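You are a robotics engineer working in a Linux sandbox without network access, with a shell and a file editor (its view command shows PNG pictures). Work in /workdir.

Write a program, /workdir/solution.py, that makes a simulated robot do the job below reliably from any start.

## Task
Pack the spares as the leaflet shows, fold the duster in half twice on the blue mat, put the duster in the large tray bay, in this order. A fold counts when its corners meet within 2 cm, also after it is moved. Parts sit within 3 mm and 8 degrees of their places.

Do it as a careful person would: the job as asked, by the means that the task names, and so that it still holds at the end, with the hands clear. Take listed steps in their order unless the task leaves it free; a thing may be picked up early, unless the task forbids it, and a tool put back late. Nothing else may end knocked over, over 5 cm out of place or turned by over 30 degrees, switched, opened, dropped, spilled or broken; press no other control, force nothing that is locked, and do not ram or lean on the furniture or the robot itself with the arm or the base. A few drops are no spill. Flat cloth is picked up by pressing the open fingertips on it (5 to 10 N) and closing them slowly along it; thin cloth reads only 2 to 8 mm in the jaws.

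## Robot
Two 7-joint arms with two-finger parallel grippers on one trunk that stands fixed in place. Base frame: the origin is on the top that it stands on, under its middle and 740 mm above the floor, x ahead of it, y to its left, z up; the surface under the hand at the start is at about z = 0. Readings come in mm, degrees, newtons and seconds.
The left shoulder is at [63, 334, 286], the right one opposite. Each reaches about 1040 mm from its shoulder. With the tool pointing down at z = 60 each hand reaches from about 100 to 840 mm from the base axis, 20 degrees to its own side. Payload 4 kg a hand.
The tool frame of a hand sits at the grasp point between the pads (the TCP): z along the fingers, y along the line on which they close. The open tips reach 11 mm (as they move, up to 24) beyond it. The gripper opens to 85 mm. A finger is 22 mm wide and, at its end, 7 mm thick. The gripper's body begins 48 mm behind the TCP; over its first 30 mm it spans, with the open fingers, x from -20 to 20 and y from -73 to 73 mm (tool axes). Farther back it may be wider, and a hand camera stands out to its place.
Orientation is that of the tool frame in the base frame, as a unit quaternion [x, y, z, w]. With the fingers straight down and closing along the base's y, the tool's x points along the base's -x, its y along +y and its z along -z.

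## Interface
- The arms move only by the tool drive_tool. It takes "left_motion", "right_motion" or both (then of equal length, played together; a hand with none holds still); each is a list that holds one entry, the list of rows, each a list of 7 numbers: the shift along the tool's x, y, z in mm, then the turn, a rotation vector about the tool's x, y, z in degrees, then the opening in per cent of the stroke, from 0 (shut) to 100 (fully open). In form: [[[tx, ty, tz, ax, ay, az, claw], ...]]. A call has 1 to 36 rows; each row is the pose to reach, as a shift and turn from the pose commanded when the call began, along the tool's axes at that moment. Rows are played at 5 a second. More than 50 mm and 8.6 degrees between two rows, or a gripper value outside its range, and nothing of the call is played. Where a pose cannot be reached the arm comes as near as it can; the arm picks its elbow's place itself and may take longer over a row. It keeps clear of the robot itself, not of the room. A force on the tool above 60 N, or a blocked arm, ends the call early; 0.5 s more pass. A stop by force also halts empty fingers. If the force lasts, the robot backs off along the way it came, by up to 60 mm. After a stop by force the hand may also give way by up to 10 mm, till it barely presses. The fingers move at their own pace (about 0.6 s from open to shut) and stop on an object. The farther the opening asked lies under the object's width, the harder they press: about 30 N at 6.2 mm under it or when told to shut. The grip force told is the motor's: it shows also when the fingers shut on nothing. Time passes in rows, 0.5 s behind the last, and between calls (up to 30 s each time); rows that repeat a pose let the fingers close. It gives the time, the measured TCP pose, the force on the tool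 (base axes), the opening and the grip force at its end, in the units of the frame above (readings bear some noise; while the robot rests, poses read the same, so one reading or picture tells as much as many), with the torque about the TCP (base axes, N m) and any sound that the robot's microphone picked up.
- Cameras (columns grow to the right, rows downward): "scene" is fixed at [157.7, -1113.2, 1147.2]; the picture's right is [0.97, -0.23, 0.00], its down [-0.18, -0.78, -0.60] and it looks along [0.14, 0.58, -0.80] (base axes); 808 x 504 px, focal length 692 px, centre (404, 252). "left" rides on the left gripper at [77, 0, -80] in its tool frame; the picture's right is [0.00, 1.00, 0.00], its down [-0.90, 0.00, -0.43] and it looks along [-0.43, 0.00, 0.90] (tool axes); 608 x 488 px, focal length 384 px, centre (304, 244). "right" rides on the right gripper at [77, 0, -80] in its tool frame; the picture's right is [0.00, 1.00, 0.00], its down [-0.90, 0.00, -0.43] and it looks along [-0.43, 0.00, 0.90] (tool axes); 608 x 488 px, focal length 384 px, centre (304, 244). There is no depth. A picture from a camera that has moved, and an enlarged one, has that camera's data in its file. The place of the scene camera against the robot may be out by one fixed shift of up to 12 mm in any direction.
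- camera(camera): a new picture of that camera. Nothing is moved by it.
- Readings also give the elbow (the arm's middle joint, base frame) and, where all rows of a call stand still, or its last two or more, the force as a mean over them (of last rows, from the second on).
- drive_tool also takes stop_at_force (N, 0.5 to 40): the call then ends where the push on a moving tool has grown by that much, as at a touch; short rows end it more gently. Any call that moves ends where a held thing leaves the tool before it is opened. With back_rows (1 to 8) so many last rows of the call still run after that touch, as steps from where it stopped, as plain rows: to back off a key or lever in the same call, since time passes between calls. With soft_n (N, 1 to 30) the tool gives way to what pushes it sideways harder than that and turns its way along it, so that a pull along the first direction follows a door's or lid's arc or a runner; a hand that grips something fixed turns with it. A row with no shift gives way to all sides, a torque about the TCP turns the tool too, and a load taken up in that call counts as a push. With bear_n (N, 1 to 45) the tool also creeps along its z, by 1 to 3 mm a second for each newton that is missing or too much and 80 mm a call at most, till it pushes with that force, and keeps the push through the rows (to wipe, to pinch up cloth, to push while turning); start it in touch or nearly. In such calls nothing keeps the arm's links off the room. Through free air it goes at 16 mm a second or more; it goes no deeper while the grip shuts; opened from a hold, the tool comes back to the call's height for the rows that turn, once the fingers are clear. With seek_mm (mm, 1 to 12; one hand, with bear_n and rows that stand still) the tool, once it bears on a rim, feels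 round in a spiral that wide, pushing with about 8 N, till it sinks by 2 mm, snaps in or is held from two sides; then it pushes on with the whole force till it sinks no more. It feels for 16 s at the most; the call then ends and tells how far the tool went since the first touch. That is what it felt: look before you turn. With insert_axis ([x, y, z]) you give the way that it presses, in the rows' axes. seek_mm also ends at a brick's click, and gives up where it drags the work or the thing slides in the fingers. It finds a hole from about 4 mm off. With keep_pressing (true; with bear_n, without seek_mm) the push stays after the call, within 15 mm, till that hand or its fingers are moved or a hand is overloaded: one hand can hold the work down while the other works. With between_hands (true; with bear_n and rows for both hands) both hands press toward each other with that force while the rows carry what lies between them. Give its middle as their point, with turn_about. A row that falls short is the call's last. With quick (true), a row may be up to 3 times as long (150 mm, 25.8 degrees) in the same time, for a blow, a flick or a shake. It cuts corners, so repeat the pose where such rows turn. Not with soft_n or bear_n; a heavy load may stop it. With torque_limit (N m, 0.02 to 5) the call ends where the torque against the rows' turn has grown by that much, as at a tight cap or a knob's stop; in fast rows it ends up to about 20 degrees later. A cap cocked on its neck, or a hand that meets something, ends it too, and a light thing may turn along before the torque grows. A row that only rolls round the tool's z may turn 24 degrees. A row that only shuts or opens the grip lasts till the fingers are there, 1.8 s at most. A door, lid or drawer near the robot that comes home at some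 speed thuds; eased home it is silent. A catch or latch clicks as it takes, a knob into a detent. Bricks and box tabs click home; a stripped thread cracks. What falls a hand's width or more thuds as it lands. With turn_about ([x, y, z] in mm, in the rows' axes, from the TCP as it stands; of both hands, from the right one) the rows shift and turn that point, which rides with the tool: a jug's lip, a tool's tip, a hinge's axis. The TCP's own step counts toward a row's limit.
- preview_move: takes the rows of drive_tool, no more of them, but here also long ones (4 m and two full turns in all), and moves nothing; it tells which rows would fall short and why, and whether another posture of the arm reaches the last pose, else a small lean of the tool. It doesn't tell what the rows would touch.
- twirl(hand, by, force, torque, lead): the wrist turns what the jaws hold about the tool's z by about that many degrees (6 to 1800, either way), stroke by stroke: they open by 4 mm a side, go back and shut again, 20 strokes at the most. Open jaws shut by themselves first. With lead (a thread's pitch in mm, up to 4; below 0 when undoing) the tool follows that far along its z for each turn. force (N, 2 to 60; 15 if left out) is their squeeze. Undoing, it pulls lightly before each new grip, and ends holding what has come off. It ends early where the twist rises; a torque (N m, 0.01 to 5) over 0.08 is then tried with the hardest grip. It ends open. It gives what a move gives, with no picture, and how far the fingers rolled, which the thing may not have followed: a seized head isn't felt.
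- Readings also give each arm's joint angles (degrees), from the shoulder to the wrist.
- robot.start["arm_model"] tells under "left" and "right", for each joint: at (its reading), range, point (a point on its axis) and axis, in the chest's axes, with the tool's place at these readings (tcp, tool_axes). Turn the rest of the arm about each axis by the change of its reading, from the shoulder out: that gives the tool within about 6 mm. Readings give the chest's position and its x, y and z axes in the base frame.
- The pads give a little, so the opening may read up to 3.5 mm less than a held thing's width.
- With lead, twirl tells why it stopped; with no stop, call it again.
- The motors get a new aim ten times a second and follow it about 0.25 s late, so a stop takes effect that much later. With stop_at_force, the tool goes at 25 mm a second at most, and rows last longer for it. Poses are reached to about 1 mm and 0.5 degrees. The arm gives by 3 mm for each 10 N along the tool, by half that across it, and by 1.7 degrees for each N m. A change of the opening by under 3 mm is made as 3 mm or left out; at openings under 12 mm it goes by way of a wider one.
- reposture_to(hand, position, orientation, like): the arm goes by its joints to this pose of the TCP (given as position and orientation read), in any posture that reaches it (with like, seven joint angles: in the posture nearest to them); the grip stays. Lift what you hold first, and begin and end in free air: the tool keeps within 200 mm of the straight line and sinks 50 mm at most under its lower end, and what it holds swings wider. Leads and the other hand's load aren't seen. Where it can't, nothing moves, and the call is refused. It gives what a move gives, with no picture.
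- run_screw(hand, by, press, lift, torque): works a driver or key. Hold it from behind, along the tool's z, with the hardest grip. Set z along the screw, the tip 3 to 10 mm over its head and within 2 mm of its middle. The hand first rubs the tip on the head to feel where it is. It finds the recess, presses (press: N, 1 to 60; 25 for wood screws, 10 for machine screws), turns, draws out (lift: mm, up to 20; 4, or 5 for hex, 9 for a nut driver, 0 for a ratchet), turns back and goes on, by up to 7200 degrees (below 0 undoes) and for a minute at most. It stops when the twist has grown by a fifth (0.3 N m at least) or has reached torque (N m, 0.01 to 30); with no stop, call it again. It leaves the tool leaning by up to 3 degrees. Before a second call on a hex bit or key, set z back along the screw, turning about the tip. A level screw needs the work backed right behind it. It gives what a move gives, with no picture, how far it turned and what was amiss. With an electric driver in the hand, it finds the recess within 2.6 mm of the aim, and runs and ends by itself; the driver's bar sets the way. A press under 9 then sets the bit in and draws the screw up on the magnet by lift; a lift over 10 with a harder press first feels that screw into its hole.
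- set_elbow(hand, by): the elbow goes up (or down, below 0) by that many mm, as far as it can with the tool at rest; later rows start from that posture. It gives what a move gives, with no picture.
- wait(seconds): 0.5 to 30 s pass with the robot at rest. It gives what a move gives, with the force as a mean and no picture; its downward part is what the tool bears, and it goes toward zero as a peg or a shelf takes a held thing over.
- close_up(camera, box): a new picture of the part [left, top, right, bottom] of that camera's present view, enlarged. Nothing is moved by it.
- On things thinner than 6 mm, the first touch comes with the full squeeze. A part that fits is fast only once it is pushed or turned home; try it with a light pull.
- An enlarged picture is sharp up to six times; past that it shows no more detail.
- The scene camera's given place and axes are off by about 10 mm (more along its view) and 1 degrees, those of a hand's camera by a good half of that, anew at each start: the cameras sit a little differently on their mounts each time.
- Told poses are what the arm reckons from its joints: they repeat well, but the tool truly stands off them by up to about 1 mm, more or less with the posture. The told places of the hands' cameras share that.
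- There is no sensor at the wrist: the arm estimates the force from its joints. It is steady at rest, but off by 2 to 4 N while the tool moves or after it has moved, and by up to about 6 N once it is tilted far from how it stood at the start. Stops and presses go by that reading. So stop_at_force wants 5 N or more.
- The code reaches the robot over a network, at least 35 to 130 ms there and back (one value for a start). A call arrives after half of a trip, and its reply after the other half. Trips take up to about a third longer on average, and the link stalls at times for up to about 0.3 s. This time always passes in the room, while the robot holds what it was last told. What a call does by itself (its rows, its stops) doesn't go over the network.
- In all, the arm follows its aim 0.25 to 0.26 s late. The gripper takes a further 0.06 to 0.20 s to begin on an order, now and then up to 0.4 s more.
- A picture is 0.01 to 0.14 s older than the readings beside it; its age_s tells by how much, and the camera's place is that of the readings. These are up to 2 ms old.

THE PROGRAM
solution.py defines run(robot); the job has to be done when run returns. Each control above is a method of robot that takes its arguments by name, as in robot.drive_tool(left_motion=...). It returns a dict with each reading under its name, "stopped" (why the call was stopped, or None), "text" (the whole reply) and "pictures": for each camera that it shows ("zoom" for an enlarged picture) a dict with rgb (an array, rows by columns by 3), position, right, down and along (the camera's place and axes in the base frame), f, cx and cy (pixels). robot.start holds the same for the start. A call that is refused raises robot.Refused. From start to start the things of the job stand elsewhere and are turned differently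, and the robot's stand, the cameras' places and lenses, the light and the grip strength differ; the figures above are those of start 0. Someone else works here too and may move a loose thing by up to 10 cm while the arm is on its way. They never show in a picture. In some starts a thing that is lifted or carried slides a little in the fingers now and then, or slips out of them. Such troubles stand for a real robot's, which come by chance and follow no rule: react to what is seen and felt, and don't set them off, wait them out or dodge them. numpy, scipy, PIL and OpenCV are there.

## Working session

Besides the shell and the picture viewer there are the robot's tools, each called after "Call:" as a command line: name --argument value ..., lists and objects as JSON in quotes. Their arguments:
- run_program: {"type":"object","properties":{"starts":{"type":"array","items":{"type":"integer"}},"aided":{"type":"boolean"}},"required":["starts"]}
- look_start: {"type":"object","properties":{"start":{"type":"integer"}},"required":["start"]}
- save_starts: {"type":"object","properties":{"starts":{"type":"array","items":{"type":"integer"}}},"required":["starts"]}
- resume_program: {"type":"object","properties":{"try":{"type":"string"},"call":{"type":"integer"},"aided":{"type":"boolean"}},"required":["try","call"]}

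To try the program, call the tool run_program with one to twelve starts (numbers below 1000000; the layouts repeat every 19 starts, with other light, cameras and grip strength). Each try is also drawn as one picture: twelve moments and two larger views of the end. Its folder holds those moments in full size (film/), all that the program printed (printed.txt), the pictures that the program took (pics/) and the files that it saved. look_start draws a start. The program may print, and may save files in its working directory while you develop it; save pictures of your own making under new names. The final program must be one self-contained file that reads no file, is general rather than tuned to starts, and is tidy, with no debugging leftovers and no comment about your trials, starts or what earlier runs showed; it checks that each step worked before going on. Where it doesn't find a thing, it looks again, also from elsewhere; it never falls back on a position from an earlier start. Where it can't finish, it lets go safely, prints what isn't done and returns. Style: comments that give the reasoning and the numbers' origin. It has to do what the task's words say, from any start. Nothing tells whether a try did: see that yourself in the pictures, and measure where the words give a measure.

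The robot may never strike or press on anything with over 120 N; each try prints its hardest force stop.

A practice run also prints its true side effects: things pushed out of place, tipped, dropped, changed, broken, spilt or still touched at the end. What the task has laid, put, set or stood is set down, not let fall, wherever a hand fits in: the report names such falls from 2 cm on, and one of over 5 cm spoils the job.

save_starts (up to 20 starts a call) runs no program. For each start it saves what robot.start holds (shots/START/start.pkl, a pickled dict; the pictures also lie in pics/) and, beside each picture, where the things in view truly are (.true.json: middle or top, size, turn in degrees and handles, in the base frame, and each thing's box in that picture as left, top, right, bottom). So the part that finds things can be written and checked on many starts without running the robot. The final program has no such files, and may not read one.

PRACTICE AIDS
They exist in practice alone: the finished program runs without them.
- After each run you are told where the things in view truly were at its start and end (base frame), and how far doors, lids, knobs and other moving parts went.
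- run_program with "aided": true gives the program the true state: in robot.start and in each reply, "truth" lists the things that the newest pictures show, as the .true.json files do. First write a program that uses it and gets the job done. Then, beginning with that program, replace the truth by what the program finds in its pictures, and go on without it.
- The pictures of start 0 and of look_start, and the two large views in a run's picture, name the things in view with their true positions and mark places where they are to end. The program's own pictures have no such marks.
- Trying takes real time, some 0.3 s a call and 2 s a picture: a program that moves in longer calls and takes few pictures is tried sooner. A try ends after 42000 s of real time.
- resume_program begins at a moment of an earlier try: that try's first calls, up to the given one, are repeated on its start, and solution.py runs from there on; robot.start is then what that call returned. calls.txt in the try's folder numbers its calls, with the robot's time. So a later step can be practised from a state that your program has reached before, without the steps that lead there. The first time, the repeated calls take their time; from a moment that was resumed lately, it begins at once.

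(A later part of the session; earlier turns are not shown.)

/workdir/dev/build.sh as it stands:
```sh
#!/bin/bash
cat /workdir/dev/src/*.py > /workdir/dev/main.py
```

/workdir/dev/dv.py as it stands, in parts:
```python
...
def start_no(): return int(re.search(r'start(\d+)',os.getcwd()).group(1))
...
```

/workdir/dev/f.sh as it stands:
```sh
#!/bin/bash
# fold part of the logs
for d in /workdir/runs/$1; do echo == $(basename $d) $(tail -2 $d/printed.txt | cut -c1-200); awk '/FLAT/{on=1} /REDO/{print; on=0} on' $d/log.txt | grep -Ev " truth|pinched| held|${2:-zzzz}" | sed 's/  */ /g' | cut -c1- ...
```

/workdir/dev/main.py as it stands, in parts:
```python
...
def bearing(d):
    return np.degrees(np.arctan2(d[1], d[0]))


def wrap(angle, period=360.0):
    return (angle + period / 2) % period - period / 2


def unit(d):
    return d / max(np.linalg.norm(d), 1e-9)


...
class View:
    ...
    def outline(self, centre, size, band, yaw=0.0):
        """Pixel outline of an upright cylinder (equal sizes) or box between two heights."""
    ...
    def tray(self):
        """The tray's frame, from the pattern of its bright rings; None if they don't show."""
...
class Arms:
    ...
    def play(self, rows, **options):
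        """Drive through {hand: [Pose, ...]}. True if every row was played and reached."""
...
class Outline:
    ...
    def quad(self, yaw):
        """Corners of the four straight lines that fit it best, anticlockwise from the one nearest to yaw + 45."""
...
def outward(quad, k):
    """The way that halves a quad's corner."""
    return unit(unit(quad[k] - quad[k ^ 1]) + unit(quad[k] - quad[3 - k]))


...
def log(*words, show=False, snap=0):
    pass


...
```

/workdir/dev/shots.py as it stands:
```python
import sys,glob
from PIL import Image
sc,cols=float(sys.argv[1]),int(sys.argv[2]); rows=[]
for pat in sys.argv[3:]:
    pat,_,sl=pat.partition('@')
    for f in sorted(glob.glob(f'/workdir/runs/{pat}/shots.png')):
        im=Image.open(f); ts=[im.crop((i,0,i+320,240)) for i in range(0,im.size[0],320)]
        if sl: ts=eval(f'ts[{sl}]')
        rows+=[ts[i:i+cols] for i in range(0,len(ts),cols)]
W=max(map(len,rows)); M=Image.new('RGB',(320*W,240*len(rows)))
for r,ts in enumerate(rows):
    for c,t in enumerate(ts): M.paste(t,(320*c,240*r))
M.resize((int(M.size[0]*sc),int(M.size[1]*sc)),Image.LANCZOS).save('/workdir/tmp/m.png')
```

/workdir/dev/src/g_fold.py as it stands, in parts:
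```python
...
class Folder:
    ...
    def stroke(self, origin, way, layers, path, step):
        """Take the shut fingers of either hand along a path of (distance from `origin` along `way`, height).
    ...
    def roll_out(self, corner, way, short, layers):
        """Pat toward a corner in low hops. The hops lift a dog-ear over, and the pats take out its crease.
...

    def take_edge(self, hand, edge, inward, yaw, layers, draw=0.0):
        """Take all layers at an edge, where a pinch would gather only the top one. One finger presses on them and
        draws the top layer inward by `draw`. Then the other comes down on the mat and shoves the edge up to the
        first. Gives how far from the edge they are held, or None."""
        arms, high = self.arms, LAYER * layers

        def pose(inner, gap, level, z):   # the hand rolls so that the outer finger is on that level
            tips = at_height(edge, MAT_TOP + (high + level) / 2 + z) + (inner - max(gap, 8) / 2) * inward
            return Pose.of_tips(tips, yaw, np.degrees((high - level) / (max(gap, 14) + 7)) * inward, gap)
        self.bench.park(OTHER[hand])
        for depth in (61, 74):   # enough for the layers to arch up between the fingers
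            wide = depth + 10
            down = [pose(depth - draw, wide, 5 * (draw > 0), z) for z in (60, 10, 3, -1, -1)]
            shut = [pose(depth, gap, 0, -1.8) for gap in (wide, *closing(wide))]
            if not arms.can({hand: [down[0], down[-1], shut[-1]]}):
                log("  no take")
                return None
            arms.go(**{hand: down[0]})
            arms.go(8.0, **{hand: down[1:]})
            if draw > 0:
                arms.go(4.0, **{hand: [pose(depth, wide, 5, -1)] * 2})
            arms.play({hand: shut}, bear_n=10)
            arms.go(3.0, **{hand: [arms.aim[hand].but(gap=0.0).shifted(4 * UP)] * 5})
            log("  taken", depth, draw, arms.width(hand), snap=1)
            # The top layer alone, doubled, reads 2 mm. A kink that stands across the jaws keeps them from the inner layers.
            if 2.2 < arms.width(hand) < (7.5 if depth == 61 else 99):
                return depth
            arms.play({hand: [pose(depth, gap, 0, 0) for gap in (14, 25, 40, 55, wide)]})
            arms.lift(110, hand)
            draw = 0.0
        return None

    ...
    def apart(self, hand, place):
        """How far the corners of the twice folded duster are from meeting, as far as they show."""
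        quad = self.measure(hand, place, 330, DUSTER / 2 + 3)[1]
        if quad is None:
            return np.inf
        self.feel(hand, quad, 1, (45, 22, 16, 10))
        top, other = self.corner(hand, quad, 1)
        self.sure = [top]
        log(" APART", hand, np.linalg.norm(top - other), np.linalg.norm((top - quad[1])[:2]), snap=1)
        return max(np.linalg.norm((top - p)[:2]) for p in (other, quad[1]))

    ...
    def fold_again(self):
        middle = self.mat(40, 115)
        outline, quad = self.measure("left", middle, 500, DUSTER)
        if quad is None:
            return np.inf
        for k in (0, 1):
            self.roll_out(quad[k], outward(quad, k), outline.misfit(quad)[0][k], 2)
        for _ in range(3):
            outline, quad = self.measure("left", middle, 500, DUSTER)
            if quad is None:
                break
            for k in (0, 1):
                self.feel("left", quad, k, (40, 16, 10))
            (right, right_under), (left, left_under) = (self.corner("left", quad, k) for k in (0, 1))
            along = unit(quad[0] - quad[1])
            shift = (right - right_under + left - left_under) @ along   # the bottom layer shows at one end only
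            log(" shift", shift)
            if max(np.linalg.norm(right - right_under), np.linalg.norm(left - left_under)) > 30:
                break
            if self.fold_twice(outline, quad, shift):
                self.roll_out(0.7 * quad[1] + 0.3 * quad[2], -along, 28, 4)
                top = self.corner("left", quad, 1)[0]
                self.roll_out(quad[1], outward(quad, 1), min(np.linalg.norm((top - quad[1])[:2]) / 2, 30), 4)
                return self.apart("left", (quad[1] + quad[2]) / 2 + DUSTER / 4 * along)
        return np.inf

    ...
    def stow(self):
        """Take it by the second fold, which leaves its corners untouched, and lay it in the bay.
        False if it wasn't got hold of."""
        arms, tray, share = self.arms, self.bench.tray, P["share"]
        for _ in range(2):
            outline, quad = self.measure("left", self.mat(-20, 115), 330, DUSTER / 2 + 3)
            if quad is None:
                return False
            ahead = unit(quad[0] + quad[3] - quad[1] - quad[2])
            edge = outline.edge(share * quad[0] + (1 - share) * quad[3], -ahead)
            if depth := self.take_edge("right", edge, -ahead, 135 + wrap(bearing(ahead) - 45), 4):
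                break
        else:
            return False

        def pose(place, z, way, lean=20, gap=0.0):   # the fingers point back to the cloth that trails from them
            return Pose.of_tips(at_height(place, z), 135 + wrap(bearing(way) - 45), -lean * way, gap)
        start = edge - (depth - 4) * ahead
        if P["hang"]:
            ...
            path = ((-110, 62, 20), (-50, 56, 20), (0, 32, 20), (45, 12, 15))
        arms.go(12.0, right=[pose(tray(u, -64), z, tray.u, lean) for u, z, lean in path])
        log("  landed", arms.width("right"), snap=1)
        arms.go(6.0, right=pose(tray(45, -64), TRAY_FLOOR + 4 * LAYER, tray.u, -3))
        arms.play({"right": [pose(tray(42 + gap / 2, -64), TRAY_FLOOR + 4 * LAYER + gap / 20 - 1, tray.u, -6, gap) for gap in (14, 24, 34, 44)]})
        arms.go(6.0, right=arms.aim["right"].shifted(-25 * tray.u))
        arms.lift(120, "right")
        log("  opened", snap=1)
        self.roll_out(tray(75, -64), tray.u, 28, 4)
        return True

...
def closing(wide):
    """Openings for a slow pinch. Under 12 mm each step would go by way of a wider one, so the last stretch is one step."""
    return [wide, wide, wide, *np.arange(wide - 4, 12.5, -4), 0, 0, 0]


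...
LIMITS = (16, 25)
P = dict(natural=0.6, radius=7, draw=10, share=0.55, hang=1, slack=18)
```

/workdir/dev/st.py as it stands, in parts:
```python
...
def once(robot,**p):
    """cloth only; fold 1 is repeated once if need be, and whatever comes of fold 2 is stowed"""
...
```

```bash
cd /workdir; bash dev/f.sh '176_*'; python3 dev/shots.py 1 4 '176_*'
```

```text
== 176_start24
[100] FLAT 230 162,192,5 160,-83,4 -106,-82,20 -111,177,20 |384
[116] measure [274.5 137.5 274.3 135. ] [2.8 3.6 2. 0.5] 4.09 True 179,49,4 179,47,5 -92,49,21 -98,51,4 |277
[121] rolled 2.77 179,49,4 179,46,5 -92,49,21 -98,51,4 |277
[126] rolled 3.57 179,49,4 179,46,5 -96,47,16 -98,51,4 |277
[128] measure [274.7 134.9 273.4 136.2] [4.4 1. 0.3 0.1] 4.05 True 179,49,4 179,46,5 -96,47,16 -98,51,4 |277
[136] felt 40:2.3 16:2.4 10:2.3 0.8 179,49,4 179,46,5 -96,47,17 -98,51,4 |277
[142] !! left F [-1.4 2.4 12.1]
[144] felt 40:2.4 16:2.2 10:2.1 0.8 179,49,4 179,46,5 -97,46,14 -98,51,4 |277
[146] corner 0 [175.9 47.7] [176. 49.2] [177.4 49.7] 179,49,4 179,46,5 -97,46,14 -98,51,4 |277
[148] corner 1 [-98.8 49. ] [-96.8 51. ] [-97.8 51. ] 179,49,4 179,46,5 -97,46,14 -98,51,4 |277
[148] shift -0.26
[155] taken 61 13.83 3.5 148,79,6 140,49,24 -96,47,14 -98,51,4 |248
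[162] turned 35 -87,53,23 -97,48,13 -97,46,9 -98,51,4 |22
[168] rolled 28 -97,46,18 -99,46,10 -97,46,7 -98,51,4 |15
[170] corner 1 [-98.8 49. ] [-99.3 48.5] [-100.3 50. ] -97,46,18 -99,46,10 -97,46,7 -98,51,4 |15
[175] rolled 0.31 -111,22,16 -113,22,4 -97,46,5 -98,51,4 |33
[177] measure [141.8 161.5 155.3 146.1] [ 2.2 0.8 24.9 5.7] 21.17 True -111,22,16 -113,22,4 -97,46,5 -98,51,4 |33
[186] felt 45:3.6 22:2.6 16:2.4 10:2.2 0.7 -111,21,14 -112,21,4 -97,46,5 -98,51,4 |34
[188] corner 1 [-113.2 21.7] [-111.8 23.7] [-113.3 25.3] -111,21,14 -112,21,4 -97,46,5 -98,51,4 |34
[188] APART left 2.17 2.38 -111,21,14 -112,21,4 -97,46,5 -98,51,4 |34
[190] measure [143.9 163.7 154.1 144.7] [ 2.6 1.6 26.3 4.2] 22.4 True -111,21,14 -112,21,4 -97,46,5 -98,51,4 |34
[196] !! right F [ 2.3 -3.9 11.4]
[198] taken 61 0 7.9 -116,27,13 -118,25,4 -102,49,5 -99,51,4 |31
[206] taken 74 0 6.4 -120,30,13 -127,26,5 -113,49,4 -99,51,4 |37
[209] gate 5.3 258,-136,47 264,-132,28 270,-107,38 292,-97,37 |52
[211] landed 5.3 295,-132,10 282,-131,6 294,-108,5 321,-107,5 |46
[216] opened 270,-127,11 256,-124,6 270,-101,5 298,-103,5 |46
[223] rolled 28 301,-132,11 282,-123,6 295,-103,5 319,-103,5 |42
[225] measure [143.2 172.7 148.2 133.7] [ 0.6 10. 27.2 5.8] 22.74 True 301,-132,11 282,-123,6 295,-103,5 319,-103,5 |42
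```

View /workdir/tmp/m.png

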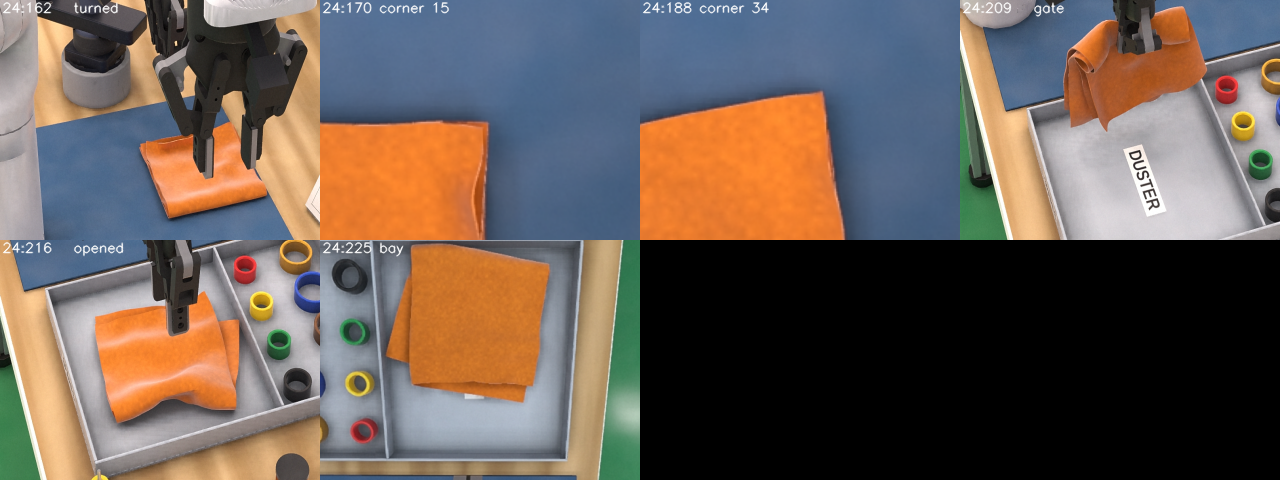

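```bash
cd /workdir
python3 - <<'E'
p='dev/src/g_fold.py'; s=open(p).read()
s=s.replace("def take_edge(self, hand, edge, inward, yaw, layers, draw=0.0):","def take_edge(self, hand, edge, inward, yaw, layers, draw=0.0, depths=(61, 74), ease=0):")
s=s.replace("for depth in (61, 74):   #","for depth in depths:   #")
s=s.replace('''            arms.play({hand: shut}, bear_n=10)
''','''            if ease:
                arms.play({hand: [p for p in shut if p.gap >= ease + 3] + [pose(depth, ease, 0, -1.8)] * 2}, bear_n=10)
                log("  arched", snap=1)
                arms.play({hand: [pose(depth - ease + max(gap, 8), gap, 0, z) for gap, z in
                                  ((ease, 1), (ease, 3), (ease - 4, 4), ((ease + 9) / 2, 5), (13, 5), (0, 5), (0, 5), (0, 5))]})
            else:
                arms.play({hand: shut}, bear_n=10)
''')
s=s.replace("(7.5 if depth == 61 else 99)","(7.5 if depth < depths[-1] else 99)")
s=s.replace('''                self.roll_out(quad[1], outward(quad, 1), min(np.linalg.norm((top - quad[1])[:2]) / 2, 30), 4)
''','''                if (short := (quad[1] - top) @ along) > 12:
                    self.roll_out(0.9 * quad[1] + 0.1 * quad[2], -along, min(short / 2, 30), 4)
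'''.replace("(quad[1] - top) @ along","(top - quad[1]) @ along"))
s=s.replace('''            ahead = unit(quad[0] + quad[3] - quad[1] - quad[2])
            edge = outline.edge(share''','''            quad = quad[[2, 1, 0, 3]] if P["side"] else quad
            ahead = unit(quad[0] + quad[3] - quad[1] - quad[2])
            edge = outline.edge(share''')
s=s.replace("135 + wrap(bearing(ahead) - 45), 4):","135 + wrap(bearing(ahead) - 45), 4, 0, (P['depth'],), P['ease']):")
s=s.replace("hang=1, slack=18)","hang=1, slack=18, side=0, depth=61, ease=27)")
s=s.replace("(45, 22, 16, 10)","(45, 20, 13)").replace("(40, 16, 10)","(40, 13)")
s=s.replace("        self.roll_out(tray(75, -64), tray.u, 28, 4)\n",'''        self.stroke(tray(0, -64), tray.u, 4, [(d, z) for d in (10, 28, 46, 64) for z in (22, 8, 2, -3, -3, 8, 22)], 15.0)
        log("  patted", snap=1)
''')
open(p,'w').write(s)
E
bash dev/build.sh; cat > solution.py <<'E'
import sys; sys.path.insert(0,'/workdir/dev')
import st, dv
def run(robot):
    n=dv.start_no(); st.once(robot,draw=14 if n%3 else 6,slack=30,**[dict(),dict(hang=0,share=.5),dict(depth=74),dict(side=1)][n%4])
E
```

```text
(no output)
```

Call:
run_program --starts '[28,29,30,31,32,33,34,35,36,38,41,43]' --aided true

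```text
start 28: the program ran to its end; ended at 357 s after 170 calls; force stops 1, the hardest at 442 N; side effects: spares tipped; picture: runs/177_start28/film.png
truly, at the start (base frame, mm): spares tray middle [354.0, -403.0, 12.0], turned -45.0 degrees; red wire nozzle middle [556.0, -579.0, 23.0], turned -59.0 degrees; yellow wire nozzle middle [342.0, -650.0, 23.0], turned -50.0 degrees; green wire nozzle middle [552.0, -517.0, 23.0], turned -19.0 degrees; spare sensor middle [527.0, -463.0, 23.0], turned -31.0 degrees; oil dropper middle [606.0, -474.0, 37.0], turned -43.0 degrees; grease pot middle [410.0, -589.0, 16.0], turned -84.0 degrees; test wire spool middle [490.0, -496.0, 17.0], turned -53.0 degrees; fuse pack middle [462.0, -541.0, 16.0], turned -55.0 degrees; duster middle [148.0, -157.0, 23.0], its own corners [[51.0, -182.0, 16.0], [137.0, -205.0, 5.0], [158.0, -205.0, 18.0], [185.0, -83.0, 4.0]], 24% lying open; blue mat top [124.0, -166.0, 3.0], turned -45.0 degrees; large tray bay top [309.0, -448.0, 4.0], turned -45.0 degrees; leaflet middle [575.0, -81.0, 133.0], turned -63.0 degrees
truly, at the end (base frame, mm): spares tray middle [533.0, -358.0, 13.0], turned 121.0 degrees; red wire nozzle middle [556.0, -579.0, 23.0], turned -59.0 degrees; yellow wire nozzle middle [342.0, -650.0, 23.0], turned -50.0 degrees; green wire nozzle middle [589.0, -610.0, 9.0], turned 12.0 degrees; spare sensor middle [580.0, -535.0, 11.0], turned 46.0 degrees; oil dropper middle [606.0, -474.0, 37.0], turned -43.0 degrees; grease pot middle [410.0, -589.0, 16.0], turned -84.0 degrees; test wire spool middle [509.0, -534.0, 17.0], turned -28.0 degrees; fuse pack middle [470.0, -554.0, 16.0], turned -88.0 degrees; duster middle [705.0, -446.0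, 16.0], its own corners [[799.0, -566.0, 8.0], [583.0, -437.0, 48.0], [664.0, -388.0, 1.0], [723.0, -553.0, 8.0]], 40% lying open; blue mat top [124.0, -166.0, 3.0], turned -45.0 degrees; large tray bay top [479.0, -391.0, 21.0], turned 121.0 degrees

start 29: the program ran to its end; ended at 446 s after 211 calls; force stops 0; side effects: none; picture: runs/177_start29/film.png
truly, at the start (base frame, mm): spares tray middle [354.0, -403.0, 12.0], turned -45.0 degrees; red wire nozzle middle [553.0, -585.0, 23.0], turned -61.0 degrees; yellow wire nozzle middle [408.0, -583.0, 23.0], turned -62.0 degrees; green wire nozzle middle [376.0, -639.0, 23.0], turned -57.0 degrees; spare sensor middle [549.0, -464.0, 23.0], turned -45.0 degrees; oil dropper middle [599.0, -555.0, 37.0], turned -60.0 degrees; grease pot middle [427.0, -663.0, 16.0], turned -32.0 degrees; test wire spool middle [489.0, -510.0, 17.0], turned -55.0 degrees; fuse pack middle [451.0, -550.0, 16.0], turned -40.0 degrees; duster middle [148.0, -157.0, 23.0], its own corners [[51.0, -182.0, 16.0], [137.0, -205.0, 5.0], [158.0, -205.0, 18.0], [185.0, -83.0, 4.0]], 24% lying open; blue mat top [124.0, -166.0, 3.0], turned -45.0 degrees; large tray bay top [309.0, -448.0, 4.0], turned -45.0 degrees; leaflet middle [590.0, -187.0, 133.0], turned -44.0 degrees
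truly, at the end (base frame, mm): spares tray middle [354.0, -403.0, 12.0], turned -45.0 degrees; red wire nozzle middle [553.0, -585.0, 23.0], turned -61.0 degrees; yellow wire nozzle middle [408.0, -583.0, 23.0], turned -62.0 degrees; green wire nozzle middle [376.0, -639.0, 23.0], turned -57.0 degrees; spare sensor middle [549.0, -464.0, 23.0], turned -45.0 degrees; oil dropper middle [599.0, -555.0, 37.0], turned -60.0 degrees; grease pot middle [427.0, -663.0, 16.0], turned -32.0 degrees; test wire spool middle [489.0, -510.0, 17.0], turned -55.0 degrees; fuse pack middle [451.0, -550.0, 16.0], turned -40.0 degrees; duster middle [308.0, -449.0, 9.0], its own corners [[219.0, -466.0, 15.0], [206.0, -450.0, 13.0], [228.0, -441.0, 18.0], [227.0, -454.0, 11.0]], 27% lying open; blue mat top [124.0, -166.0, 3.0], turned -45.0 degrees; large tray bay top [309.0, -448.0, 4.0], turned -45.0 degrees; leaflet middle [590.0, -187.0, 133.0], turned -44.0 degrees

start 30: the program ran to its end; ended at 544 s after 247 calls; force stops 0; side effects: none; picture: runs/177_start30/film.png
truly, at the start (base frame, mm): spares tray middle [354.0, -403.0, 12.0], turned -45.0 degrees; red wire nozzle middle [521.0, -623.0, 23.0], turned -38.0 degrees; yellow wire nozzle middle [402.0, -568.0, 23.0], turned -74.0 degrees; green wire nozzle middle [565.0, -534.0, 23.0], turned -72.0 degrees; spare sensor middle [593.0, -405.0, 23.0], turned -43.0 degrees; oil dropper middle [672.0, -420.0, 37.0], turned -43.0 degrees; grease pot middle [377.0, -630.0, 16.0], turned -66.0 degrees; test wire spool middle [503.0, -507.0, 17.0], turned -62.0 degrees; fuse pack middle [476.0, -572.0, 16.0], turned -38.0 degrees; duster middle [148.0, -157.0, 23.0], its own corners [[51.0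, -182.0, 16.0], [137.0, -205.0, 5.0], [158.0, -205.0, 18.0], [185.0, -83.0, 4.0]], 24% lying open; large tray bay top [309.0, -448.0, 4.0], turned -45.0 degrees; leaflet middle [603.0, -113.0, 133.0], turned -47.0 degrees
truly, at the end (base frame, mm): spares tray middle [354.0, -403.0, 12.0], turned -45.0 degrees; red wire nozzle middle [521.0, -623.0, 23.0], turned -38.0 degrees; yellow wire nozzle middle [402.0, -568.0, 23.0], turned -74.0 degrees; green wire nozzle middle [565.0, -534.0, 23.0], turned -72.0 degrees; spare sensor middle [593.0, -405.0, 23.0], turned -43.0 degrees; oil dropper middle [672.0, -420.0, 37.0], turned -43.0 degrees; grease pot middle [377.0, -630.0, 16.0], turned -66.0 degrees; test wire spool middle [503.0, -507.0, 17.0], turned -62.0 degrees; fuse pack middle [476.0, -572.0, 16.0], turned -38.0 degrees; duster middle [321.0, -455.0, 10.0], its own corners [[228.0, -456.0, 7.0], [236.0, -448.0, 6.0], [234.0, -432.0, 10.0], [230.0, -456.0, 9.0]], 26% lying open; blue mat top [124.0, -166.0, 3.0], turned -45.0 degrees; large tray bay top [309.0, -448.0, 4.0], turned -45.0 degrees

start 31: the program ran to its end; ended at 897 s after 411 calls; force stops 0; side effects: none; picture: runs/177_start31/film.png
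truly, at the start (base frame, mm): spares tray middle [354.0, -403.0, 12.0], turned -45.0 degrees; red wire nozzle middle [525.0, -610.0, 23.0], turned -6.0 degrees; yellow wire nozzle middle [372.0, -654.0, 23.0], turned -81.0 degrees; green wire nozzle middle [570.0, -536.0, 23.0], turned -37.0 degrees; spare sensor middle [568.0, -404.0, 23.0], turned -69.0 degrees; oil dropper middle [628.0, -465.0, 37.0], turned -70.0 degrees; grease pot middle [453.0, -645.0, 16.0], turned -52.0 degrees; test wire spool middle [482.0, -499.0, 17.0], turned -47.0 degrees; fuse pack middle [417.0, -584.0, 16.0], turned -64.0 degrees; duster middle [148.0, -157.0, 23.0], its own corners [[51.0, -182.0, 16.0], [137.0, -205.0, 5.0], [158.0, -205.0, 18.0], [185.0, -83.0, 4.0]], 24% lying open; blue mat top [124.0, -166.0, 3.0], turned -45.0 degrees; large tray bay top [309.0, -448.0, 4.0], turned -45.0 degrees; leaflet middle [591.0, -110.0, 133.0], turned -61.0 degrees
truly, at the end (base frame, mm): spares tray middle [354.0, -403.0, 12.0], turned -45.0 degrees; red wire nozzle middle [525.0, -610.0, 23.0], turned -6.0 degrees; yellow wire nozzle middle [372.0, -654.0, 23.0], turned -81.0 degrees; green wire nozzle middle [570.0, -536.0, 23.0], turned -37.0 degrees; spare sensor middle [568.0, -404.0, 23.0], turned -69.0 degrees; oil dropper middle [628.0, -465.0, 37.0], turned -70.0 degrees; grease pot middle [453.0, -645.0, 16.0], turned -52.0 degrees; test wire spool middle [482.0, -499.0, 17.0], turned -47.0 degrees; fuse pack middle [417.0, -584.0, 16.0], turned -64.0 degrees; duster middle [297.0, -452.0, 10.0], its own corners [[298.0, -365.0, 24.0], [315.0, -367.0, 8.0], [293.0, -369.0, 12.0], [290.0, -366.0, 16.0]], 26% lying open; blue mat top [124.0, -166.0, 3.0], turned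 -45.0 degrees; large tray bay top [309.0, -448.0, 4.0], turned -45.0 degrees

start 32: the program ran to its end; ended at 629 s after 257 calls; force stops 0; side effects: none; picture: runs/177_start32/film.png
truly, at the start (base frame, mm): spares tray middle [354.0, -403.0, 12.0], turned -45.0 degrees; red wire nozzle middle [559.0, -437.0, 23.0], turned -19.0 degrees; yellow wire nozzle middle [373.0, -596.0, 23.0], turned -33.0 degrees; green wire nozzle middle [507.0, -633.0, 23.0], turned -28.0 degrees; spare sensor middle [578.0, -351.0, 23.0], turned -45.0 degrees; oil dropper middle [514.0, -552.0, 37.0], turned -20.0 degrees; grease pot middle [397.0, -645.0, 16.0], turned -48.0 degrees; test wire spool middle [492.0, -475.0, 17.0], turned -36.0 degrees; fuse pack middle [448.0, -601.0, 16.0], turned -58.0 degrees; duster middle [148.0, -157.0, 23.0], its own corners [[51.0, -182.0, 16.0], [137.0, -205.0, 5.0], [158.0, -205.0, 18.0], [185.0, -83.0, 4.0]], 24% lying open; blue mat top [124.0, -166.0, 3.0], turned -45.0 degrees; large tray bay top [309.0, -448.0, 4.0], turned -45.0 degrees; leaflet middle [603.0, -146.0, 133.0], turned -39.0 degrees
truly, at the end (base frame, mm): spares tray middle [354.0, -403.0, 12.0], turned -45.0 degrees; red wire nozzle middle [559.0, -437.0, 23.0], turned -19.0 degrees; yellow wire nozzle middle [373.0, -596.0, 23.0], turned -33.0 degrees; green wire nozzle middle [507.0, -633.0, 23.0], turned -28.0 degrees; spare sensor middle [578.0, -351.0, 23.0], turned -45.0 degrees; oil dropper middle [514.0, -552.0, 37.0], turned -20.0 degrees; grease pot middle [397.0, -645.0, 16.0], turned -48.0 degrees; test wire spool middle [492.0, -475.0, 17.0], turned -36.0 degrees; fuse pack middle [448.0, -601.0, 16.0], turned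 -58.0 degrees; duster middle [177.0, -134.0, 6.0], its own corners [[190.0, -325.0, 5.0], [366.0, -120.0, 8.0], [162.0, 58.0, 11.0], [10.0, -159.0, 5.0]], 95% lying open; blue mat top [124.0, -166.0, 3.0], turned -45.0 degrees; large tray bay top [309.0, -448.0, 4.0], turned -45.0 degrees; leaflet middle [603.0, -146.0, 133.0], turned -39.0 degrees
the duster could not be spread flat

start 33: the program ran to its end; ended at 662 s after 282 calls; force stops 0; side effects: none; picture: runs/177_start33/film.png
truly, at the start (base frame, mm): spares tray middle [354.0, -403.0, 12.0], turned -45.0 degrees; red wire nozzle middle [533.0, -617.0, 23.0], turned -32.0 degrees; yellow wire nozzle middle [360.0, -636.0, 23.0], turned -33.0 degrees; green wire nozzle middle [491.0, -592.0, 23.0], turned -45.0 degrees; spare sensor middle [532.0, -480.0, 23.0], turned -50.0 degrees; oil dropper middle [661.0, -452.0, 37.0], turned -53.0 degrees; grease pot middle [431.0, -642.0, 16.0], turned -54.0 degrees; test wire spool middle [595.0, -417.0, 17.0], turned -19.0 degrees; fuse pack middle [493.0, -501.0, 16.0], turned -59.0 degrees; duster middle [148.0, -157.0, 23.0], its own corners [[51.0, -182.0, 16.0], [137.0, -205.0, 5.0], [158.0, -205.0, 18.0], [185.0, -83.0, 4.0]], 24% lying open; blue mat top [124.0, -166.0, 3.0], turned -45.0 degrees; large tray bay top [309.0, -448.0, 4.0], turned -45.0 degrees; leaflet middle [593.0, -137.0, 133.0], turned -58.0 degrees
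truly, at the end (base frame, mm): spares tray middle [354.0, -403.0, 12.0], turned -45.0 degrees; red wire nozzle middle [533.0, -617.0, 23.0], turned -32.0 degrees; yellow wire nozzle middle [360.0, -636.0, 23.0], turned -33.0 degrees; green wire nozzle middle [491.0, -592.0, 23.0], turned -45.0 degrees; spare sensor middle [532.0, -480.0, 23.0], turned -50.0 degrees; oil dropper middle [661.0, -452.0, 37.0], turned -53.0 degrees; grease pot middle [431.0, -642.0, 16.0], turned -54.0 degrees; test wire spool middle [595.0, -417.0, 17.0], turned -19.0 degrees; fuse pack middle [493.0, -501.0, 16.0], turned -59.0 degrees; duster middle [216.0, -43.0, 12.0], its own corners [[148.0, 85.0, 16.0], [190.0, -81.0, 4.0], [360.0, -147.0, 18.0], [162.0, -141.0, 4.0]], 40% lying open; blue mat top [124.0, -166.0, 3.0], turned -45.0 degrees; large tray bay top [309.0, -448.0, 4.0], turned -45.0 degrees; leaflet middle [593.0, -137.0, 133.0], turned -58.0 degrees
the duster could not be spread flat

start 34: the program ran to its end; ended at 428 s after 206 calls; force stops 0; side effects: none; picture: runs/177_start34/film.png
truly, at the start (base frame, mm): spares tray middle [354.0, -403.0, 12.0], turned -45.0 degrees; red wire nozzle middle [513.0, -630.0, 23.0], turned -35.0 degrees; yellow wire nozzle middle [381.0, -624.0, 23.0], turned -56.0 degrees; green wire nozzle middle [582.0, -563.0, 23.0], turned -51.0 degrees; spare sensor middle [600.0, -420.0, 23.0], turned -26.0 degrees; oil dropper middle [652.0, -438.0, 37.0], turned -16.0 degrees; grease pot middle [445.0, -651.0, 16.0], turned -62.0 degrees; test wire spool middle [493.0, -518.0, 17.0], turned -52.0 degrees; fuse pack middle [449.0, -560.0, 16.0], turned -26.0 degrees; duster middle [148.0, -157.0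, 23.0], its own corners [[51.0, -182.0, 16.0], [137.0, -205.0, 5.0], [158.0, -205.0, 18.0], [185.0, -83.0, 4.0]], 24% lying open; blue mat top [124.0, -166.0, 3.0], turned -45.0 degrees; large tray bay top [309.0, -448.0, 4.0], turned -45.0 degrees; leaflet middle [580.0, -145.0, 133.0], turned -46.0 degrees
truly, at the end (base frame, mm): spares tray middle [354.0, -403.0, 12.0], turned -45.0 degrees; red wire nozzle middle [513.0, -630.0, 23.0], turned -35.0 degrees; yellow wire nozzle middle [381.0, -624.0, 23.0], turned -56.0 degrees; green wire nozzle middle [582.0, -563.0, 23.0], turned -51.0 degrees; spare sensor middle [600.0, -420.0, 23.0], turned -26.0 degrees; oil dropper middle [652.0, -438.0, 37.0], turned -16.0 degrees; grease pot middle [445.0, -651.0, 16.0], turned -62.0 degrees; test wire spool middle [493.0, -518.0, 17.0], turned -52.0 degrees; fuse pack middle [449.0, -560.0, 16.0], turned -26.0 degrees; duster middle [324.0, -454.0, 9.0], its own corners [[243.0, -453.0, 14.0], [222.0, -449.0, 16.0], [226.0, -465.0, 5.0], [253.0, -442.0, 5.0]], 30% lying open; blue mat top [124.0, -166.0, 3.0], turned -45.0 degrees; large tray bay top [309.0, -448.0, 4.0], turned -45.0 degrees; leaflet middle [580.0, -145.0, 133.0], turned -46.0 degrees

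start 35: the program ran to its end; ended at 479 s after 216 calls; force stops 0; side effects: none; picture: runs/177_start35/film.png
truly, at the start (base frame, mm): spares tray middle [354.0, -403.0, 12.0], turned -45.0 degrees; red wire nozzle middle [538.0, -580.0, 23.0], turned -46.0 degrees; yellow wire nozzle middle [400.0, -603.0, 23.0], turned -41.0 degrees; green wire nozzle middle [507.0, -629.0, 23.0], turned -16.0 degrees; spare sensor middle [611.0, -355.0, 23.0], turned -37.0 degrees; oil dropper middle [649.0, -449.0, 37.0], turned -8.0 degrees; grease pot middle [406.0, -674.0, 16.0], turned -32.0 degrees; test wire spool middle [490.0, -501.0, 17.0], turned -52.0 degrees; fuse pack middle [481.0, -567.0, 16.0], turned -61.0 degrees; duster middle [148.0, -157.0, 23.0], its own corners [[51.0, -182.0, 16.0], [137.0, -205.0, 5.0], [158.0, -205.0, 18.0], [185.0, -83.0, 4.0]], 24% lying open; blue mat top [124.0, -166.0, 3.0], turned -45.0 degrees; large tray bay top [309.0, -448.0, 4.0], turned -45.0 degrees; leaflet middle [603.0, -126.0, 133.0], turned -52.0 degrees
truly, at the end (base frame, mm): spares tray middle [354.0, -404.0, 12.0], turned -45.0 degrees; red wire nozzle middle [538.0, -580.0, 23.0], turned -46.0 degrees; yellow wire nozzle middle [400.0, -603.0, 23.0], turned -41.0 degrees; green wire nozzle middle [507.0, -629.0, 23.0], turned -16.0 degrees; spare sensor middle [611.0, -355.0, 23.0], turned -37.0 degrees; oil dropper middle [649.0, -449.0, 37.0], turned -8.0 degrees; grease pot middle [406.0, -674.0, 16.0], turned -32.0 degrees; test wire spool middle [490.0, -501.0, 17.0], turned -52.0 degrees; fuse pack middle [481.0, -567.0, 16.0], turned -61.0 degrees; duster middle [300.0, -454.0, 11.0], its own corners [[274.0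, -382.0, 5.0], [305.0, -376.0, 23.0], [288.0, -362.0, 27.0], [286.0, -382.0, 5.0]], 26% lying open; blue mat top [124.0, -166.0, 3.0], turned -45.0 degrees; large tray bay top [309.0, -448.0, 4.0], turned -45.0 degrees

start 36: the program ran to its end; ended at 530 s after 241 calls; force stops 0; side effects: none; picture: runs/177_start36/film.png
truly, at the start (base frame, mm): spares tray middle [389.0, -438.0, 12.0], turned -45.0 degrees; red wire nozzle middle [565.0, -654.0, 23.0], turned -68.0 degrees; yellow wire nozzle middle [430.0, -607.0, 23.0], turned -25.0 degrees; green wire nozzle middle [585.0, -617.0, 23.0], turned -65.0 degrees; spare sensor middle [617.0, -457.0, 23.0], turned -24.0 degrees; oil dropper middle [612.0, -564.0, 37.0], turned -26.0 degrees; grease pot middle [404.0, -663.0, 16.0], turned -78.0 degrees; test wire spool middle [542.0, -519.0, 17.0], turned -28.0 degrees; fuse pack middle [501.0, -570.0, 16.0], turned -75.0 degrees; duster middle [184.0, -192.0, 23.0], its own corners [[86.0, -217.0, 16.0], [173.0, -241.0, 5.0], [193.0, -240.0, 18.0], [220.0, -118.0, 4.0]], 24% lying open; blue mat top [159.0, -201.0, 3.0], turned -45.0 degrees; large tray bay top [344.0, -483.0, 4.0], turned -45.0 degrees; leaflet middle [577.0, -175.0, 133.0], turned -51.0 degrees
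truly, at the end (base frame, mm): spares tray middle [389.0, -438.0, 12.0], turned -45.0 degrees; red wire nozzle middle [565.0, -654.0, 23.0], turned -68.0 degrees; yellow wire nozzle middle [430.0, -607.0, 23.0], turned -25.0 degrees; green wire nozzle middle [585.0, -617.0, 23.0], turned -65.0 degrees; spare sensor middle [617.0, -457.0, 23.0], turned -24.0 degrees; oil dropper middle [612.0, -564.0, 37.0], turned -26.0 degrees; grease pot middle [404.0, -663.0, 16.0], turned -78.0 degrees; test wire spool middle [542.0, -519.0, 17.0], turned -28.0 degrees; fuse pack middle [501.0, -570.0, 16.0], turned -75.0 degrees; duster middle [268.0, -149.0, 6.0], its own corners [[340.0, -283.0, 4.0], [305.0, -293.0, 11.0], [117.0, -96.0, 4.0], [135.0, -104.0, 6.0]], 53% lying open; blue mat top [159.0, -201.0, 3.0], turned -45.0 degrees; large tray bay top [344.0, -483.0, 4.0], turned -45.0 degrees; leaflet middle [578.0, -175.0, 133.0], turned -51.0 degrees

start 38: the program ran to its end; ended at 436 s after 219 calls; force stops 0; side effects: none; picture: runs/177_start38/film.png
truly, at the start (base frame, mm): spares tray middle [389.0, -438.0, 12.0], turned -45.0 degrees; red wire nozzle middle [609.0, -462.0, 23.0], turned -26.0 degrees; yellow wire nozzle middle [434.0, -600.0, 23.0], turned -18.0 degrees; green wire nozzle middle [576.0, -572.0, 23.0], turned -57.0 degrees; spare sensor middle [660.0, -409.0, 23.0], turned -68.0 degrees; oil dropper middle [600.0, -630.0, 37.0], turned -82.0 degrees; grease pot middle [522.0, -691.0, 16.0], turned -14.0 degrees; test wire spool middle [541.0, -516.0, 17.0], turned -57.0 degrees; fuse pack middle [498.0, -552.0, 16.0], turned -34.0 degrees; duster middle [184.0, -192.0, 23.0], its own corners [[86.0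, -217.0, 16.0], [173.0, -241.0, 5.0], [193.0, -240.0, 18.0], [220.0, -118.0, 4.0]], 24% lying open; blue mat top [159.0, -201.0, 3.0], turned -45.0 degrees; large tray bay top [344.0, -483.0, 4.0], turned -45.0 degrees; leaflet middle [567.0, -94.0, 133.0], turned -63.0 degrees
truly, at the end (base frame, mm): spares tray middle [379.0, -435.0, 12.0], turned -48.0 degrees; red wire nozzle middle [609.0, -462.0, 23.0], turned -26.0 degrees; yellow wire nozzle middle [434.0, -600.0, 23.0], turned -18.0 degrees; green wire nozzle middle [576.0, -572.0, 23.0], turned -57.0 degrees; spare sensor middle [660.0, -409.0, 23.0], turned -68.0 degrees; oil dropper middle [600.0, -630.0, 37.0], turned -82.0 degrees; grease pot middle [522.0, -691.0, 16.0], turned -14.0 degrees; test wire spool middle [541.0, -516.0, 17.0], turned -57.0 degrees; fuse pack middle [498.0, -552.0, 16.0], turned -34.0 degrees; duster middle [368.0, -492.0, 10.0], its own corners [[321.0, -520.0, 11.0], [281.0, -490.0, 5.0], [272.0, -508.0, 5.0], [298.0, -490.0, 5.0]], 27% lying open; blue mat top [159.0, -201.0, 3.0], turned -45.0 degrees; large tray bay top [332.0, -477.0, 4.0], turned -48.0 degrees

start 41: the program crashed; ended at 719 s after 301 calls; force stops 0; side effects: sp duster is still touched; picture: runs/177_start41/film.png
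truly, at the start (base frame, mm): spares tray middle [389.0, -438.0, 12.0], turned -45.0 degrees; red wire nozzle middle [581.0, -627.0, 23.0], turned -62.0 degrees; yellow wire nozzle middle [387.0, -651.0, 23.0], turned -61.0 degrees; green wire nozzle middle [572.0, -583.0, 23.0], turned -32.0 degrees; spare sensor middle [640.0, -463.0, 23.0], turned -20.0 degrees; oil dropper middle [648.0, -558.0, 37.0], turned -32.0 degrees; grease pot middle [454.0, -704.0, 16.0], turned -15.0 degrees; test wire spool middle [543.0, -535.0, 17.0], turned -78.0 degrees; fuse pack middle [472.0, -638.0, 16.0], turned -56.0 degrees; duster middle [184.0, -192.0, 23.0], its own corners [[86.0, -217.0, 16.0], [173.0, -241.0, 5.0], [193.0, -240.0, 18.0], [220.0, -118.0, 4.0]], 24% lying open; blue mat top [159.0, -201.0, 3.0], turned -45.0 degrees; large tray bay top [344.0, -483.0, 4.0], turned -45.0 degrees; leaflet middle [614.0, -139.0, 133.0], turned -54.0 degrees
truly, at the end (base frame, mm): spares tray middle [389.0, -438.0, 12.0], turned -45.0 degrees; red wire nozzle middle [581.0, -627.0, 23.0], turned -62.0 degrees; yellow wire nozzle middle [387.0, -651.0, 23.0], turned -61.0 degrees; green wire nozzle middle [572.0, -583.0, 23.0], turned -32.0 degrees; spare sensor middle [640.0, -463.0, 23.0], turned -20.0 degrees; oil dropper middle [648.0, -558.0, 37.0], turned -32.0 degrees; grease pot middle [454.0, -704.0, 16.0], turned -15.0 degrees; test wire spool middle [543.0, -535.0, 17.0], turned -78.0 degrees; fuse pack middle [472.0, -638.0, 16.0], turned -56.0 degrees; duster middle [274.0, -178.0, 11.0], its own corners [[145.0, -162.0, 4.0], [340.0, -280.0, 19.0], [328.0, -288.0, 4.0], [137.0, -99.0, 12.0]], 40% lying open; blue mat top [159.0, -201.0, 3.0], turned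 -45.0 degrees; large tray bay top [344.0, -483.0, 4.0], turned -45.0 degrees; leaflet middle [614.0, -139.0, 133.0], turned -54.0 degrees
Traceback (most recent call last):
  File "solution.py", line 4, in run
    n=dv.start_no(); st.once(robot,draw=14 if n%3 else 6,slack=30,**[dict(),dict(hang=0,share=.5),dict(depth=74),dict(side=1)][n%4])
                     ~~~~~~~^^^^^^^^^^^^^^^^^^^^^^^^^^^^^^^^^^^^^^^^^^^^^^^^^^^^^^^^^^^^^^^^^^^^^^^^^^^^^^^^^^^^^^^^^^^^^^^^^^^^^^^^
  File "/workdir/dev/st.py", line 57, in once
    d=F.fold()
  File "/workdir/dev/main.py", line 1781, in fold
    return self.fold_again()
           ~~~~~~~~~~~~~~~^^
  File "/workdir/dev/main.py", line 1802, in fold_again
    if self.fold_twice(outline, quad, shift):
       ~~~~~~~~~~~~~~~^^^^^^^^^^^^^^^^^^^^^^
  File "/workdir/dev/st.py", line 53, in m
    def m(*a): r=_m(*a); r and turned.append(1); return r
                 ~~^^^^
  File "/workdir/dev/main.py", line 1736, in fold_twice
    if (depth := self.take_edge("left", start, along, yaw, 2, max(P["draw"] + share * shift, 0))) is None:
                 ~~~~~~~~~~~~~~^^^^^^^^^^^^^^^^^^^^^^^^^^^^^^^^^^^^^^^^^^^^^^^^^^^^^^^^^^^^^^^^^
  File "/workdir/dev/main.py", line 1724, in take_edge
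    arms.play({hand: [pose(depth, gap, 0, 0) for gap in (14, 25, 40, 55, wide)]})
    ~~~~~~~~~^^^^^^^^^^^^^^^^^^^^^^^^^^^^^^^^^^^^^^^^^^^^^^^^^^^^^^^^^^^^^^^^^^^^
  File "/workdir/dev/dv.py", line 50, in play
    ok=_play(s,rows,**o)
  File "/workdir/dev/main.py", line 530, in play
    self.now = self.robot.drive_tool(**self.motions(chunk), **options)
               ~~~~~~~~~~~~~~~~~~~~~^^^^^^^^^^^^^^^^^^^^^^^^^^^^^^^^^^
  File "/workdir/dev/dv.py", line 26, in f
    CALLS[0]+=1; r=a(*x,**y)
                   ~^^^^^^^^
Refused: row 1 steps farther than a row can; nothing moved

start 43: the program ran to its end; ended at 756 s after 338 calls; force stops 0; side effects: none; picture: runs/177_start43/film.png
truly, at the start (base frame, mm): spares tray middle [389.0, -438.0, 12.0], turned -45.0 degrees; red wire nozzle middle [598.0, -587.0, 23.0], turned -48.0 degrees; yellow wire nozzle middle [369.0, -655.0, 23.0], turned -57.0 degrees; green wire nozzle middle [518.0, -644.0, 23.0], turned -29.0 degrees; spare sensor middle [605.0, -453.0, 23.0], turned -54.0 degrees; oil dropper middle [685.0, -488.0, 37.0], turned -17.0 degrees; grease pot middle [466.0, -682.0, 16.0], turned -34.0 degrees; test wire spool middle [532.0, -559.0, 17.0], turned -41.0 degrees; fuse pack middle [566.0, -499.0, 16.0], turned -11.0 degrees; duster middle [184.0, -192.0, 23.0], its own corners [[86.0, -217.0, 16.0], [173.0, -241.0, 5.0], [193.0, -240.0, 18.0], [220.0, -118.0, 4.0]], 24% lying open; blue mat top [159.0, -202.0, 3.0], turned -45.0 degrees; large tray bay top [344.0, -483.0, 4.0], turned -45.0 degrees; leaflet middle [588.0, -138.0, 133.0], turned -33.0 degrees
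truly, at the end (base frame, mm): spares tray middle [255.0, -338.0, 16.0], turned -34.0 degrees; red wire nozzle middle [598.0, -587.0, 23.0], turned -48.0 degrees; yellow wire nozzle middle [369.0, -655.0, 23.0], turned -57.0 degrees; green wire nozzle middle [518.0, -644.0, 23.0], turned -29.0 degrees; spare sensor middle [605.0, -453.0, 23.0], turned -54.0 degrees; oil dropper middle [685.0, -488.0, 37.0], turned -17.0 degrees; grease pot middle [466.0, -682.0, 16.0], turned -34.0 degrees; test wire spool middle [532.0, -559.0, 17.0], turned -41.0 degrees; fuse pack middle [566.0, -499.0, 16.0], turned -11.0 degrees; duster middle [237.0, -125.0, 10.0], its own corners [[127.0, -86.0, 4.0], [334.0, -211.0, 4.0], [169.0, -51.0, 19.0], [150.0, -131.0, 4.0]], 35% lying open; blue mat top [159.0, -202.0, 3.0], turned -45.0 degrees; large tray bay top [220.0, -391.0, 7.0], turned -34.0 degrees; leaflet middle [583.0, -98.0, 133.0], turned -25.0 degrees
```

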